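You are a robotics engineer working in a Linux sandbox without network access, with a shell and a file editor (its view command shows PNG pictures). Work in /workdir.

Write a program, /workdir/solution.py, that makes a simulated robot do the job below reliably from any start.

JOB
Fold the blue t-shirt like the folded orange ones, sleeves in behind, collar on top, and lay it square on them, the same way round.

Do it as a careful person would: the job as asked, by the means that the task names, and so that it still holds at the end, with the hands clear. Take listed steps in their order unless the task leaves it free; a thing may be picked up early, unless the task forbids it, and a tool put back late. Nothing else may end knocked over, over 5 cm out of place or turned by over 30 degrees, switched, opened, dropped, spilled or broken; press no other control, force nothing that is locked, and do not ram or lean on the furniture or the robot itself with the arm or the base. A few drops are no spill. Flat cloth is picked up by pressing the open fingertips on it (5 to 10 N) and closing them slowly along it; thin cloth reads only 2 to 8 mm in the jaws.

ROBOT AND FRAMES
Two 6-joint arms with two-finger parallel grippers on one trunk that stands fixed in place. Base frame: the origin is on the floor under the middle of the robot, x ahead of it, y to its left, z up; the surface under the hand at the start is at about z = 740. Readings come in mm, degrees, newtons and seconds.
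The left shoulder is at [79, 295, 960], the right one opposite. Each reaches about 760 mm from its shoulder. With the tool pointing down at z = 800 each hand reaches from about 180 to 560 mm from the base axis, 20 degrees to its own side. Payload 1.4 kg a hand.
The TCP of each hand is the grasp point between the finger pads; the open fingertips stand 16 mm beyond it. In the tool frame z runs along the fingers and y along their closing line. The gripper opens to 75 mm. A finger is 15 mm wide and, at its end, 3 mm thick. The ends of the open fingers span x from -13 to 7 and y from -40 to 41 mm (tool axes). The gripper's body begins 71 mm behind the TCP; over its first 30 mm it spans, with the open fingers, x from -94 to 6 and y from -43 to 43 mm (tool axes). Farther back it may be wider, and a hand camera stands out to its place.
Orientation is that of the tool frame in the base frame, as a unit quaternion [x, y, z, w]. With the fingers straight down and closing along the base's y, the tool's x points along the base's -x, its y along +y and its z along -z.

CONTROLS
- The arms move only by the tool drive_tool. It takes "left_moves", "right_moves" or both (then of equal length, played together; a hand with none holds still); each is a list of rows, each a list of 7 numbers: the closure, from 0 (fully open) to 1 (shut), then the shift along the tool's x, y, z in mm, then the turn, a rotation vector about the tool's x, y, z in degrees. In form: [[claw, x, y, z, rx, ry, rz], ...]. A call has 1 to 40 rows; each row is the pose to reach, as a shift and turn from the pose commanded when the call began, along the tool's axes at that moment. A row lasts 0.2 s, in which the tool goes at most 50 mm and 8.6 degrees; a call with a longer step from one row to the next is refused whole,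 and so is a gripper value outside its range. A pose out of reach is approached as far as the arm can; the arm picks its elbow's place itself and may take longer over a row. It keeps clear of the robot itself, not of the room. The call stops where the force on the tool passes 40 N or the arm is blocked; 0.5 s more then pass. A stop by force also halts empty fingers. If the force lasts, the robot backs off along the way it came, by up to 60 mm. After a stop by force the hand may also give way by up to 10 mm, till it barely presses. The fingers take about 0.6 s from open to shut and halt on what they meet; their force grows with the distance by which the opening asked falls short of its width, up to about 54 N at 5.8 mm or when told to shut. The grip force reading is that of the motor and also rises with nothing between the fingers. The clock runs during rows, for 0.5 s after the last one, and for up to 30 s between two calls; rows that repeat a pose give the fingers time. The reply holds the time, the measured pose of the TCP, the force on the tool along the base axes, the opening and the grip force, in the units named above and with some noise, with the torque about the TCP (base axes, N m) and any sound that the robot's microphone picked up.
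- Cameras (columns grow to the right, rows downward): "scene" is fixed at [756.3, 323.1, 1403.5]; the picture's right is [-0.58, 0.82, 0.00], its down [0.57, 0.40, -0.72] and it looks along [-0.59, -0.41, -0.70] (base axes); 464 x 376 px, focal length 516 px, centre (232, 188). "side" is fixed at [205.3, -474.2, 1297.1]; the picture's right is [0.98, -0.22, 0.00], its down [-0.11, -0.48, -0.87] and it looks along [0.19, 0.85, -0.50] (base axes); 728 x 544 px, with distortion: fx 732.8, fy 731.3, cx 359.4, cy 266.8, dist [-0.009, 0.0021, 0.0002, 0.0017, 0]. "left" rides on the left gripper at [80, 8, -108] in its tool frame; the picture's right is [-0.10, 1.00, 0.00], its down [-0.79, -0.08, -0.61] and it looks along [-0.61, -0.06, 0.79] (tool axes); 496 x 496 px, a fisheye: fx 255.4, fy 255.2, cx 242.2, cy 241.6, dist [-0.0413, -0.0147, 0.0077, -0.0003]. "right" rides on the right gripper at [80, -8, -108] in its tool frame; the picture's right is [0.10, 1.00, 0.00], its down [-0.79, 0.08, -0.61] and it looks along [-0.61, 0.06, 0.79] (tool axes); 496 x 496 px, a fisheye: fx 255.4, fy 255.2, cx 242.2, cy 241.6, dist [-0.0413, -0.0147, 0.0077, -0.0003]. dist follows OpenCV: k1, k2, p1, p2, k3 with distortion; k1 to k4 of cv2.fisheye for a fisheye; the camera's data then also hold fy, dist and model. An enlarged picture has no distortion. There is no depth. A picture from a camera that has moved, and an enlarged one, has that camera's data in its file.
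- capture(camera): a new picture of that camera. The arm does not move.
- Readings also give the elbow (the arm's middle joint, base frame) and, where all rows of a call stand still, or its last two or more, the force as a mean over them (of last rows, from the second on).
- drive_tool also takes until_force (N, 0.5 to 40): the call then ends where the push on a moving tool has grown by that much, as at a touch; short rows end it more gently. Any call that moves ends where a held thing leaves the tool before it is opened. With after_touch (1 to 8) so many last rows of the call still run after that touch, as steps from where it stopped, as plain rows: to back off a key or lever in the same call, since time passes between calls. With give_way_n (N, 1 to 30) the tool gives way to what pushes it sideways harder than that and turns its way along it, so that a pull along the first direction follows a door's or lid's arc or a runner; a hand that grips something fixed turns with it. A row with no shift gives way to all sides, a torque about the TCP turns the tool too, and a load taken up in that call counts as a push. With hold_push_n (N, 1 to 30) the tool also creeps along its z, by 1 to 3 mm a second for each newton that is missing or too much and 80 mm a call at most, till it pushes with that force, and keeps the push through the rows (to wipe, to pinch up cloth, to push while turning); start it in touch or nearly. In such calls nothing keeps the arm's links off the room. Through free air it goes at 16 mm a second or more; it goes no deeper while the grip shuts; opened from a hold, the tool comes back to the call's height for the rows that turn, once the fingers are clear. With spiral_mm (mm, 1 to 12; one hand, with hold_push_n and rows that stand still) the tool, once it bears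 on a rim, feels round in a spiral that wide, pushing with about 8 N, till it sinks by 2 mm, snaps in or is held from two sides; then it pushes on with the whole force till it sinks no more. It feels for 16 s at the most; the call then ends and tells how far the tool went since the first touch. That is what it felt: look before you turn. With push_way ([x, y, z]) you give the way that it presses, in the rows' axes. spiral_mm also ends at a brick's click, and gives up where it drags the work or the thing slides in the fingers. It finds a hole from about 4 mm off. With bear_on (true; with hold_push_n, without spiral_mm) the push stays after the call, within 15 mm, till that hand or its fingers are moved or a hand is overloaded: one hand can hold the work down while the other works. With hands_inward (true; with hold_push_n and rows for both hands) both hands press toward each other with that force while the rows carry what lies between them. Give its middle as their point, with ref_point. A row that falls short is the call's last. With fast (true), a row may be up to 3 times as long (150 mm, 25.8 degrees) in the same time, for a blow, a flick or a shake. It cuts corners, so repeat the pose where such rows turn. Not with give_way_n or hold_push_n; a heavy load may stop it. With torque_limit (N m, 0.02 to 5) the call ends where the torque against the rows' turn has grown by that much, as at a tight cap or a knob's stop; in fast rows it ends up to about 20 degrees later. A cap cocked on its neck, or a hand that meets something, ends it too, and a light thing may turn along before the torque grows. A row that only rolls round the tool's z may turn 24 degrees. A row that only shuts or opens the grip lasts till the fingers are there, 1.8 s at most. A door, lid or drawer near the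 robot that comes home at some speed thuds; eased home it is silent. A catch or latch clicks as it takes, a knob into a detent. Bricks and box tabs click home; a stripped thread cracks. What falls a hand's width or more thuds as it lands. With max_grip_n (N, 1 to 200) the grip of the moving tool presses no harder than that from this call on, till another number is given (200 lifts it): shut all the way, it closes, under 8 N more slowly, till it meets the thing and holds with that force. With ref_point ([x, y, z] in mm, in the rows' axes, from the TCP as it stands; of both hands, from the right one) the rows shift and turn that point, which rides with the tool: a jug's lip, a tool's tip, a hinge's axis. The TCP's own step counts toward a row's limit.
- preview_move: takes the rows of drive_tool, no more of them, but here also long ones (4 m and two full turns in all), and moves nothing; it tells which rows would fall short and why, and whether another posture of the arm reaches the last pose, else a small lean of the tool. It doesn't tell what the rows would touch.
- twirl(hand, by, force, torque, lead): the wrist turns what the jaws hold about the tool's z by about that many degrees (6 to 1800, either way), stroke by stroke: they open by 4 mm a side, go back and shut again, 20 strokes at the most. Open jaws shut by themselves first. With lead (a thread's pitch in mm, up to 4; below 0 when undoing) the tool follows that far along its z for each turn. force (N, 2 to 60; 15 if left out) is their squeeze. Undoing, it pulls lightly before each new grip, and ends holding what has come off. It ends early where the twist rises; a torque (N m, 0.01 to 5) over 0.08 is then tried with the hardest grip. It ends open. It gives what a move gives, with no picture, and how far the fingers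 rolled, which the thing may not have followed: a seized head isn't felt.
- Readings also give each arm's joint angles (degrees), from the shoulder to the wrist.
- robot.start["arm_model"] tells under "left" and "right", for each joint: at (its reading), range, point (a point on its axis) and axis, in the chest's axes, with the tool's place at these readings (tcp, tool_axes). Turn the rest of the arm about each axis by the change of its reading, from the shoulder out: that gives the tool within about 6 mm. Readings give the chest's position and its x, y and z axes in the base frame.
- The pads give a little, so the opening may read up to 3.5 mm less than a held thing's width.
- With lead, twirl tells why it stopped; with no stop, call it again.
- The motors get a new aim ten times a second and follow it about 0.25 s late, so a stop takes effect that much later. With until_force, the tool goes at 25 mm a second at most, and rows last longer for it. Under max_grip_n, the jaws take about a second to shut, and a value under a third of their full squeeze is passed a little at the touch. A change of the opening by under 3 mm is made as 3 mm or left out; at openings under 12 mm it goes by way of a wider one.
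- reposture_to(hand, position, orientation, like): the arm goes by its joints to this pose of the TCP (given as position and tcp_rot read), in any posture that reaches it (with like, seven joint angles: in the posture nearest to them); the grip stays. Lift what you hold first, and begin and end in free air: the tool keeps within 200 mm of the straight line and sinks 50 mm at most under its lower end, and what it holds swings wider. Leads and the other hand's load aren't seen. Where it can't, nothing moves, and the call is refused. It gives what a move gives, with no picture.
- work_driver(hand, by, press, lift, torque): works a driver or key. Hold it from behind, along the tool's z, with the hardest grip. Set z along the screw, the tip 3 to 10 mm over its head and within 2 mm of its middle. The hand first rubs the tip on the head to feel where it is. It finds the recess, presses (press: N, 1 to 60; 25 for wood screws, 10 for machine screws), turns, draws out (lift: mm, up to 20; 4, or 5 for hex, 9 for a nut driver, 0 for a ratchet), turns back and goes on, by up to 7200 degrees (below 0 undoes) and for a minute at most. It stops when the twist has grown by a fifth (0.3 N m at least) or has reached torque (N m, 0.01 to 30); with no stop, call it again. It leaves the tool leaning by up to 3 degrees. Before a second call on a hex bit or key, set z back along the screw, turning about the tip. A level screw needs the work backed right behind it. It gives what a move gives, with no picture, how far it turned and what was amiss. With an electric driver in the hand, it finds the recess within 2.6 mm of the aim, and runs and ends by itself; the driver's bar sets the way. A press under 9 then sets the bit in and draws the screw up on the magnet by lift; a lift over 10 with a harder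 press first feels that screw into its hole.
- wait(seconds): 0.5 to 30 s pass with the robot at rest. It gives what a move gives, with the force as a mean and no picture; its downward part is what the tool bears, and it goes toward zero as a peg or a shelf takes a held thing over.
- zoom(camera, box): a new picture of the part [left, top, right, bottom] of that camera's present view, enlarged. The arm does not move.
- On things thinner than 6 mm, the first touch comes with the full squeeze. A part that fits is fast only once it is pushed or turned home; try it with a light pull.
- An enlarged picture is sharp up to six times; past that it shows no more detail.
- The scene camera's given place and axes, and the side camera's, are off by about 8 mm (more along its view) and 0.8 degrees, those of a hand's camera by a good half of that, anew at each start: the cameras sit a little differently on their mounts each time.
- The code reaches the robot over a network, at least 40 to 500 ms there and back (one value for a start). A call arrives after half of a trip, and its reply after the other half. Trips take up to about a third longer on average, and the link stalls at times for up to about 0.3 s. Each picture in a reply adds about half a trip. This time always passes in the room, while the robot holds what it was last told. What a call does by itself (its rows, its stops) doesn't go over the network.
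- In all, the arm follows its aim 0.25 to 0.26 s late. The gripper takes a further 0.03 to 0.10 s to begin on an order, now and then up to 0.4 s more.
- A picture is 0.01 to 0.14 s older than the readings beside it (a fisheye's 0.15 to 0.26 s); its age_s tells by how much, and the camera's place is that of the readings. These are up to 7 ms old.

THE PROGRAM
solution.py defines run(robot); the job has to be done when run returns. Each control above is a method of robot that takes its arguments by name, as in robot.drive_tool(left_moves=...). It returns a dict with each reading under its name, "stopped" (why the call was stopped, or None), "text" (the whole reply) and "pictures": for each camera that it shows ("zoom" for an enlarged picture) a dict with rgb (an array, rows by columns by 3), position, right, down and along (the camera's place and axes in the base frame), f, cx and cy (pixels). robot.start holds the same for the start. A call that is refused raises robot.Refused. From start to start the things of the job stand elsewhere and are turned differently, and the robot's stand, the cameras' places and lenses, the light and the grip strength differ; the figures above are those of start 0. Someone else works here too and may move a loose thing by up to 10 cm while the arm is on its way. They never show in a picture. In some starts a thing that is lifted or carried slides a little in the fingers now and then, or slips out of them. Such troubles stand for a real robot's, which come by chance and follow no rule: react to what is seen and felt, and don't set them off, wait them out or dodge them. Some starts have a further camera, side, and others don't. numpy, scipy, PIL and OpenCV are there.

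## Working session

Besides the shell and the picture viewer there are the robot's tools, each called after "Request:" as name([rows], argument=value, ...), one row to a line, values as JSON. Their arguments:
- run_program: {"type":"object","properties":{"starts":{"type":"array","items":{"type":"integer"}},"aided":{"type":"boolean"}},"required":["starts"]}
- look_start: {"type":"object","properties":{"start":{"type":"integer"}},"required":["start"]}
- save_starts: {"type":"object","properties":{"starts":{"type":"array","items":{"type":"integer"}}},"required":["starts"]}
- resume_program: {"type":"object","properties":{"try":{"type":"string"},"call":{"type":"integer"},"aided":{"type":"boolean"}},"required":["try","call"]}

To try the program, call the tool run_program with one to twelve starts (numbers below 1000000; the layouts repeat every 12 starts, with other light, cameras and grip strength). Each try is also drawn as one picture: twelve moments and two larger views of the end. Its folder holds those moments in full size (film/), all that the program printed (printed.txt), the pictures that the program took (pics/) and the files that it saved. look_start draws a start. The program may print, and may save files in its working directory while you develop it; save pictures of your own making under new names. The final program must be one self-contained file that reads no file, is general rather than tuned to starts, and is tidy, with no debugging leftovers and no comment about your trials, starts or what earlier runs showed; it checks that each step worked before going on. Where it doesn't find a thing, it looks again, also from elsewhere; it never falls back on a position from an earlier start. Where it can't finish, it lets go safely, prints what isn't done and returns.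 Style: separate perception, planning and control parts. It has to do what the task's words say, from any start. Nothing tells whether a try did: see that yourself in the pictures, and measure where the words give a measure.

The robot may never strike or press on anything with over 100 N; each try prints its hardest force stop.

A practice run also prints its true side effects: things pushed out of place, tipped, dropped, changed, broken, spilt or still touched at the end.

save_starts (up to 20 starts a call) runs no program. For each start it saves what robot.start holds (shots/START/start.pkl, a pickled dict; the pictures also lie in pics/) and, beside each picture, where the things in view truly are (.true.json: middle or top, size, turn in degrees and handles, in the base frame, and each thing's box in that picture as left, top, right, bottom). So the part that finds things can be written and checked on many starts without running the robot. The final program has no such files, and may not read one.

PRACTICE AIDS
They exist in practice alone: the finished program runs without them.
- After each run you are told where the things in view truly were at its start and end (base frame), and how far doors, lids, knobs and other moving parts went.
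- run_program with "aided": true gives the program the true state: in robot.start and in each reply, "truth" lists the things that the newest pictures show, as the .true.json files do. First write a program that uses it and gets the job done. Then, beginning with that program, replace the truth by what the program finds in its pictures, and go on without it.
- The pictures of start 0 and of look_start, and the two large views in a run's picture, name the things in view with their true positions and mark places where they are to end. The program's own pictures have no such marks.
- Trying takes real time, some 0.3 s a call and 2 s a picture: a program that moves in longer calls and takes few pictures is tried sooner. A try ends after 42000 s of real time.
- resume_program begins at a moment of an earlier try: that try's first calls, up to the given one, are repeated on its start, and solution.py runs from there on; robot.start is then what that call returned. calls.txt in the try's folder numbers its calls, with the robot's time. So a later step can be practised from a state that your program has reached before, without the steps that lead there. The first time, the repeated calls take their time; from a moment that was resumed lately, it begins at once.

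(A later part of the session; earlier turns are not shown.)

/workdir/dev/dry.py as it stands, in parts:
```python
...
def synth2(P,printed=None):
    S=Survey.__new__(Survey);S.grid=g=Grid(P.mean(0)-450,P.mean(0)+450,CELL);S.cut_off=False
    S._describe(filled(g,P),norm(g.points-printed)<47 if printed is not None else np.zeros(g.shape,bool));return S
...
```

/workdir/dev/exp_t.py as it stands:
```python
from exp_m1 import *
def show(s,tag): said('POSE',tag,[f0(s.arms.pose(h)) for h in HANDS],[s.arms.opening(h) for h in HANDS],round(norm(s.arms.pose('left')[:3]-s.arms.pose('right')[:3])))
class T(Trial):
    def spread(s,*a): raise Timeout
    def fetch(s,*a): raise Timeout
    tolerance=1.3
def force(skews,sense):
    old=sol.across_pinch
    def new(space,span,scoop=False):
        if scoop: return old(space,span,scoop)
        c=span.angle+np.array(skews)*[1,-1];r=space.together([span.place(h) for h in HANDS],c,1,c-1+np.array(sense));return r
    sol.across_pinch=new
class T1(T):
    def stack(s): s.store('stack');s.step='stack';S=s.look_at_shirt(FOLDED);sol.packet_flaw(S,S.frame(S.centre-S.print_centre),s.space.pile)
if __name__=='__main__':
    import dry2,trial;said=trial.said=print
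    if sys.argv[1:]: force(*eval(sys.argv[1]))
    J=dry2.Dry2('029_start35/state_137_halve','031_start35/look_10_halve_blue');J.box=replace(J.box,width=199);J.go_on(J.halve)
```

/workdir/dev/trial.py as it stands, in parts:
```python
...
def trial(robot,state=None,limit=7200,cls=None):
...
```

```bash
cd /workdir/dev; sed -i 's/S.cut_off=False$/S.cut_off=False;S.shadows=[np.array([[0.,0.]])]/' dry.py; OMP_NUM_THREADS=1 timeout 550 python3 exp_t.py 2>&1 | tail -40
```

```text
box c[419, 121] a-86.2 L454 W200 ragged 12 -11
strip c[419, 121] a-86.2 L470 W188
box c[420, 121] a-86.2 L468 W199 ragged 1 -1
frame c[420, 121] a-86.2 L470 W199
strip_flaw 0.81 w [202, 202, 199, 199, 202] bounds [[-236, -101], [235, 101]] out 1 fill 1.0 print [64, -1] crease 0
packet lay [300, 240] 0.0 228 0.6 [90, 90]
   packet [300. 240.] 0.0 228.5 0.6 [90. 90.]
lay start [[528, 312, 944, 90, -25, -14], [528, 168, 944, 90, 65, -7]] held [0, 40] toes [24, 24] skews [0, 0] end [[300, 312, 755, 90, 0, 0], [300, 168, 755, 90, 40, 0]]
      pinch [486. 131.   4.   0.] [353. 122.   4.  40.]
lay start [[528, 312, 944, 90, -25, -14], [528, 168, 944, 90, 65, -7]] held [0, 40] toes [24, 24] skews [0, 0] end [[300, 312, 755, 90, 0, 0], [300, 168, 755, 90, 40, 0]]
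box c[393, 240] a0.0 L240 W210 ragged 0 -1
frame c[393, 240] a0.0 L240 W210
packet_flaw 0.82 w [212, 212, 212, 212, 212] bounds [[-120, -105], [120, 105]] out 0 fill 1.02 print [-50, 0] crease 0
   shove Pusher(hand='right', width=75.0, tilt=-14, lean=0, cost=0.0) c[515, -41] a1.2 L244 W213
box c[393, 240] a0.0 L240 W210 ragged 0 -1
frame c[393, 240] a0.0 L240 W210
packet_flaw 0.82 w [212, 212, 212, 212, 212] bounds [[-120, -105], [120, 105]] out 0 fill 1.02 print [-50, 0] crease 0
      pinch [309. 312. -75.  20.] [309. 168.  75.  40.]
pile lay [420, -43] 1 193 220
lay start [[643, 59, 1001, -71, 25, 42], [647, -134, 1001, 78, 40, -28]] held [19, 31] toes [0, 2] skews [17, 13] end [[418, 54, 796, -71, 20, 0], [422, -139, 796, 78, 30, 0]]
box c[515, -40] a1.5 L245 W214 ragged 1 -1
frame c[516, -40] a1.5 L246 W214
packet_flaw 0.15 w [217, 217, 216, 214, 214] bounds [[-124, -108], [123, 108]] out 1 fill 1.0 print [-49, 0] crease 0
stack_flaw 0.1 w [217, 216, 216, 214, 214] bounds [[-124, -108], [124, 109]] out 2 fill 1.0 print [-48, 0] crease 0
box c[515, -40] a1.5 L245 W214 ragged 1 -1
frame c[516, -40] a1.5 L246 W214
   shove Pusher(hand='left', width=0, tilt=-12, lean=10, cost=1.0) c[518, -108] a4.3 L244 W213
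box c[518, -108] a4.4 L243 W213 ragged 1 -1
frame c[519, -108] a4.4 L244 W213
   shove Pusher(hand='left', width=0, tilt=-12, lean=22, cost=1.5) c[529, -168] a4.1 L244 W213
box c[529, -168] a4.1 L246 W213 ragged 1 -1
frame c[530, -168] a4.1 L246 W213
   shove Pusher(hand='right', width=0, tilt=-12, lean=22, cost=1.5) c[547, -226] a-4.3 L244 W213
box c[547, -226] a-4.4 L243 W213 ragged 1 -1
frame c[548, -226] a-4.4 L244 W213
   shove Pusher(hand='right', width=0, tilt=-12, lean=22, cost=1.5) c[556, -270] a-8.8 L244 W213
box c[556, -270] a-8.8 L245 W215 ragged 1 -1
frame c[556, -270] a-8.8 L246 W215
```

```bash
cd /workdir; cat > solution.py <<'E'
import sys
sys.path.insert(0,'/workdir/dev')
def run(robot):
    import trial
    trial.trial(robot,limit=6600)
E
```

```text
(no output)
```

Request:
run_program(starts=[72,73,74,75,76,77,78,79,80,81,82,83], aided=true)

```text
start 72: the program ran to its end; ended at 485 s after 284 calls; force stops 0; side effects: none; picture: runs/038_start72/film.png
truly, at the start (base frame, mm): blue t-shirt middle [490.0, 77.0, 766.0], its own corners (two of the hem, then the upper outer ends) [[435.0, 53.0, 746.0], [461.0, 101.0, 742.0], [500.0, 44.0, 741.0], [486.0, 223.0, 747.0]], the middle of its top edge [529.0, 116.0, 742.0], 20% lying open; folded orange t-shirt middle [560.0, -316.0, 771.0], turned -92.0 degrees; folded orange t-shirt middle [557.0, -315.0, 750.0], turned -95.0 degrees
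truly, at the end (base frame, mm): blue t-shirt middle [376.0, -71.0, 754.0], its own corners (two of the hem, then the upper outer ends) [[267.0, -116.0, 747.0], [233.0, 78.0, 742.0], [218.0, -140.0, 750.0], [496.0, -136.0, 741.0]], the middle of its top edge [476.0, -202.0, 747.0], 43% lying open; folded orange t-shirt middle [557.0, -315.0, 750.0], turned -95.0 degrees; folded orange t-shirt middle [560.0, -316.0, 771.0], turned -92.0 degrees
16 steps ['>> TIMEOUT\n']

start 73: the program ran to its end; ended at 490 s after 288 calls; force stops 0; side effects: none; picture: runs/038_start73/film.png
truly, at the start (base frame, mm): blue t-shirt middle [498.0, 130.0, 766.0], its own corners (two of the hem, then the upper outer ends) [[442.0, 109.0, 746.0], [471.0, 155.0, 742.0], [507.0, 96.0, 741.0], [504.0, 276.0, 747.0]], the middle of its top edge [540.0, 166.0, 742.0], 20% lying open; folded orange t-shirt middle [450.0, -377.0, 771.0], turned -80.0 degrees; folded orange t-shirt middle [450.0, -367.0, 750.0], turned -83.0 degrees
truly, at the end (base frame, mm): blue t-shirt middle [449.0, -369.0, 793.0], its own corners (two of the hem, then the upper outer ends) [[543.0, -319.0, 792.0], [562.0, -420.0, 783.0], [507.0, -354.0, 794.0], [524.0, -361.0, 791.0]], the middle of its top edge [571.0, -364.0, 783.0], 30% lying open; folded orange t-shirt middle [461.0, -359.0, 771.0], turned -82.0 degrees; folded orange t-shirt middle [461.0, -353.0, 750.0], turned -84.0 degrees
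19 steps ['>> DONE None False\n']

start 74: the program ran to its end; ended at 573 s after 316 calls; force stops 0; side effects: none; picture: runs/038_start74/film.png
truly, at the start (base frame, mm): blue t-shirt middle [445.0, -49.0, 766.0], its own corners (two of the hem, then the upper outer ends) [[386.0, -50.0, 746.0], [428.0, -17.0, 742.0], [442.0, -84.0, 741.0], [498.0, 87.0, 747.0]], the middle of its top edge [497.0, -29.0, 742.0], 20% lying open; folded orange t-shirt middle [494.0, -412.0, 771.0], turned -107.0 degrees; folded orange t-shirt middle [492.0, -409.0, 750.0], turned -110.0 degrees
truly, at the end (base frame, mm): blue t-shirt middle [352.0, 20.0, 754.0], its own corners (two of the hem, then the upper outer ends) [[454.0, 11.0, 745.0], [261.0, -219.0, 756.0], [547.0, -76.0, 743.0], [295.0, 144.0, 773.0]], the middle of its top edge [395.0, 55.0, 742.0], 40% lying open; folded orange t-shirt middle [492.0, -409.0, 750.0], turned -110.0 degrees; folded orange t-shirt middle [494.0, -412.0, 771.0], turned -107.0 degrees
24 steps ['>> TIMEOUT\n']

start 75: the program ran to its end; ended at 543 s after 306 calls; force stops 0; side effects: none; picture: runs/038_start75/film.png
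truly, at the start (base frame, mm): blue t-shirt middle [553.0, 35.0, 766.0], its own corners (two of the hem, then the upper outer ends) [[507.0, -4.0, 746.0], [518.0, 49.0, 742.0], [572.0, 6.0, 741.0], [508.0, 174.0, 747.0]], the middle of its top edge [580.0, 83.0, 742.0], 20% lying open; folded orange t-shirt middle [443.0, -320.0, 771.0], turned -93.0 degrees; folded orange t-shirt middle [441.0, -320.0, 750.0], turned -96.0 degrees
truly, at the end (base frame, mm): blue t-shirt middle [376.0, 148.0, 749.0], its own corners (two of the hem, then the upper outer ends) [[480.0, -91.0, 742.0], [270.0, -88.0, 748.0], [403.0, 274.0, 747.0], [501.0, 261.0, 741.0]], the middle of its top edge [300.0, 333.0, 742.0], 58% lying open; folded orange t-shirt middle [441.0, -320.0, 750.0], turned -96.0 degrees; folded orange t-shirt middle [443.0, -320.0, 771.0], turned -93.0 degrees
27 steps ['>> TIMEOUT\n']

start 76: the program ran to its end; ended at 32 s after 36 calls; force stops 0; side effects: none; picture: runs/038_start76/film.png
truly, at the start (base frame, mm): blue t-shirt middle [459.0, -356.0, 766.0], its own corners (two of the hem, then the upper outer ends) [[419.0, -313.0, 746.0], [472.0, -321.0, 742.0], [431.0, -377.0, 741.0], [596.0, -305.0, 747.0]], the middle of its top edge [509.0, -381.0, 742.0], 20% lying open; folded orange t-shirt middle [141.0, -578.0, 771.0], turned -158.0 degrees; folded orange t-shirt middle [146.0, -572.0, 750.0], turned -161.0 degrees
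truly, at the end (base frame, mm): blue t-shirt middle [459.0, -356.0, 766.0], its own corners (two of the hem, then the upper outer ends) [[419.0, -313.0, 746.0], [472.0, -321.0, 742.0], [431.0, -377.0, 741.0], [596.0, -305.0, 747.0]], the middle of its top edge [509.0, -381.0, 742.0], 20% lying open; folded orange t-shirt middle [141.0, -578.0, 771.0], turned -158.0 degrees; folded orange t-shirt middle [146.0, -572.0, 750.0], turned -161.0 degrees
0 steps ['>> FAILED Traceback (most recent call last):\n']

start 77: the program ran to its end; ended at 782 s after 312 calls; force stops 0; side effects: ct pile was pushed out of place; picture: runs/038_start77/film.png
truly, at the start (base frame, mm): blue t-shirt middle [392.0, 265.0, 766.0], its own corners (two of the hem, then the upper outer ends) [[383.0, 206.0, 746.0], [357.0, 253.0, 742.0], [425.0, 256.0, 741.0], [266.0, 339.0, 747.0]], the middle of its top edge [380.0, 319.0, 742.0], 20% lying open; folded orange t-shirt middle [611.0, 74.0, 771.0], turned -58.0 degrees; folded orange t-shirt middle [609.0, 73.0, 750.0], turned -61.0 degrees
truly, at the end (base frame, mm): blue t-shirt middle [438.0, 196.0, 746.0], its own corners (two of the hem, then the upper outer ends) [[270.0, 444.0, 754.0], [517.0, 428.0, 749.0], [676.0, 111.0, 794.0], [293.0, 48.0, 745.0]], the middle of its top edge [441.0, -18.0, 742.0], 84% lying open
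21 steps ['>> TIMEOUT\n']

start 78: the program ran to its end; ended at 371 s after 216 calls; force stops 0; side effects: none; picture: runs/038_start78/film.png
truly, at the start (base frame, mm): blue t-shirt middle [551.0, -87.0, 766.0], its own corners (two of the hem, then the upper outer ends) [[498.0, -113.0, 746.0], [521.0, -65.0, 742.0], [563.0, -120.0, 741.0], [541.0, 59.0, 747.0]], the middle of its top edge [589.0, -46.0, 742.0], 20% lying open
truly, at the end (base frame, mm): blue t-shirt middle [531.0, -472.0, 794.0], its own corners (two of the hem, then the upper outer ends) [[649.0, -488.0, 783.0], [633.0, -552.0, 790.0], [579.0, -509.0, 787.0], [589.0, -525.0, 801.0]], the middle of its top edge [647.0, -488.0, 788.0], 28% lying open; folded orange t-shirt middle [535.0, -465.0, 771.0], turned -97.0 degrees; folded orange t-shirt middle [532.0, -471.0, 750.0], turned -100.0 degrees
15 steps ['>> DONE None False\n']

start 79: the program ran to its end; ended at 655 s after 360 calls; force stops 0; side effects: none; picture: runs/038_start79/film.png
truly, at the start (base frame, mm): blue t-shirt middle [427.0, 49.0, 766.0], its own corners (two of the hem, then the upper outer ends) [[373.0, 24.0, 746.0], [397.0, 72.0, 742.0], [438.0, 16.0, 741.0], [419.0, 195.0, 747.0]], the middle of its top edge [465.0, 89.0, 742.0], 20% lying open; folded orange t-shirt middle [416.0, -426.0, 771.0], turned -103.0 degrees; folded orange t-shirt middle [415.0, -426.0, 750.0], turned -106.0 degrees
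truly, at the end (base frame, mm): blue t-shirt middle [431.0, 175.0, 745.0], its own corners (two of the hem, then the upper outer ends) [[284.0, -77.0, 745.0], [572.0, -66.0, 742.0], [614.0, 267.0, 741.0], [363.0, 313.0, 747.0]], the middle of its top edge [419.0, 383.0, 742.0], 86% lying open; folded orange t-shirt middle [415.0, -426.0, 750.0], turned -106.0 degrees; folded orange t-shirt middle [416.0, -426.0, 771.0], turned -103.0 degrees
27 steps ['>> TIMEOUT\n']

start 80: the program ran to its end; ended at 566 s after 288 calls; force stops 0; side effects: none; picture: runs/038_start80/film.png
truly, at the start (base frame, mm): blue t-shirt middle [281.0, -335.0, 766.0], its own corners (two of the hem, then the upper outer ends) [[235.0, -296.0, 746.0], [289.0, -298.0, 742.0], [256.0, -359.0, 741.0], [410.0, -266.0, 747.0]], the middle of its top edge [333.0, -352.0, 742.0], 20% lying open; folded orange t-shirt middle [109.0, -698.0, 771.0], turned -122.0 degrees; folded orange t-shirt middle [115.0, -691.0, 750.0], turned -125.0 degrees
truly, at the end (base frame, mm): blue t-shirt middle [330.0, -169.0, 751.0], its own corners (two of the hem, then the upper outer ends) [[300.0, -83.0, 741.0], [393.0, -3.0, 742.0], [323.0, -6.0, 688.0], [300.0, -414.0, 760.0]], the middle of its top edge [399.0, -206.0, 756.0], 32% lying open; folded orange t-shirt middle [109.0, -698.0, 771.0], turned -122.0 degrees; folded orange t-shirt middle [115.0, -691.0, 750.0], turned -125.0 degrees
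19 steps ['>> TIMEOUT\n']

start 81: the program ran to its end; ended at 425 s after 186 calls; force stops 0; side effects: none; picture: runs/038_start81/film.png
truly, at the start (base frame, mm): blue t-shirt middle [520.0, 70.0, 766.0], its own corners (two of the hem, then the upper outer ends) [[461.0, 64.0, 746.0], [500.0, 101.0, 742.0], [520.0, 35.0, 741.0], [562.0, 210.0, 747.0]], the middle of its top edge [570.0, 95.0, 742.0], 20% lying open; folded orange t-shirt middle [512.0, -353.0, 771.0], turned -114.0 degrees; folded orange t-shirt middle [511.0, -345.0, 750.0], turned -116.0 degrees
truly, at the end (base frame, mm): blue t-shirt middle [505.0, -347.0, 792.0], its own corners (two of the hem, then the upper outer ends) [[605.0, -357.0, 791.0], [587.0, -417.0, 790.0], [564.0, -392.0, 799.0], [542.0, -412.0, 804.0]], the middle of its top edge [620.0, -376.0, 782.0], 29% lying open; folded orange t-shirt middle [508.0, -344.0, 771.0], turned -112.0 degrees; folded orange t-shirt middle [505.0, -338.0, 750.0], turned -115.0 degrees
13 steps ['>> DONE None False\n']

start 82: the program ran to its end; ended at 562 s after 260 calls; force stops 0; side effects: none; picture: runs/038_start82/film.png
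truly, at the start (base frame, mm): blue t-shirt middle [499.0, 90.0, 766.0], its own corners (two of the hem, then the upper outer ends) [[454.0, 50.0, 746.0], [464.0, 103.0, 742.0], [519.0, 61.0, 741.0], [452.0, 228.0, 747.0]], the middle of its top edge [525.0, 139.0, 742.0], 20% lying open; folded orange t-shirt middle [469.0, -330.0, 771.0], turned -65.0 degrees; folded orange t-shirt middle [466.0, -327.0, 750.0], turned -68.0 degrees
truly, at the end (base frame, mm): blue t-shirt middle [458.0, -344.0, 794.0], its own corners (two of the hem, then the upper outer ends) [[530.0, -287.0, 787.0], [592.0, -355.0, 792.0], [538.0, -335.0, 802.0], [515.0, -360.0, 795.0]], the middle of its top edge [558.0, -289.0, 785.0], 29% lying open; folded orange t-shirt middle [469.0, -330.0, 771.0], turned -65.0 degrees; folded orange t-shirt middle [466.0, -327.0, 750.0], turned -68.0 degrees
20 steps ['>> DONE None False\n']

start 83: the program ran to its end; ended at 488 s after 289 calls; force stops 0; side effects: none; picture: runs/038_start83/film.png
truly, at the start (base frame, mm): blue t-shirt middle [500.0, 82.0, 766.0], its own corners (two of the hem, then the upper outer ends) [[446.0, 57.0, 746.0], [470.0, 105.0, 742.0], [511.0, 49.0, 741.0], [493.0, 228.0, 747.0]], the middle of its top edge [539.0, 122.0, 742.0], 20% lying open
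truly, at the end (base frame, mm): blue t-shirt middle [364.0, 171.0, 746.0], its own corners (two of the hem, then the upper outer ends) [[604.0, 301.0, 750.0], [551.0, -22.0, 750.0], [267.0, -50.0, 747.0], [240.0, 412.0, 746.0]], the middle of its top edge [356.0, 205.0, 746.0], 69% lying open; folded orange t-shirt middle [568.0, -286.0, 750.0], turned -114.0 degrees; folded orange t-shirt middle [569.0, -292.0, 771.0], turned -111.0 degrees
16 steps ['>> TIMEOUT\n']
```

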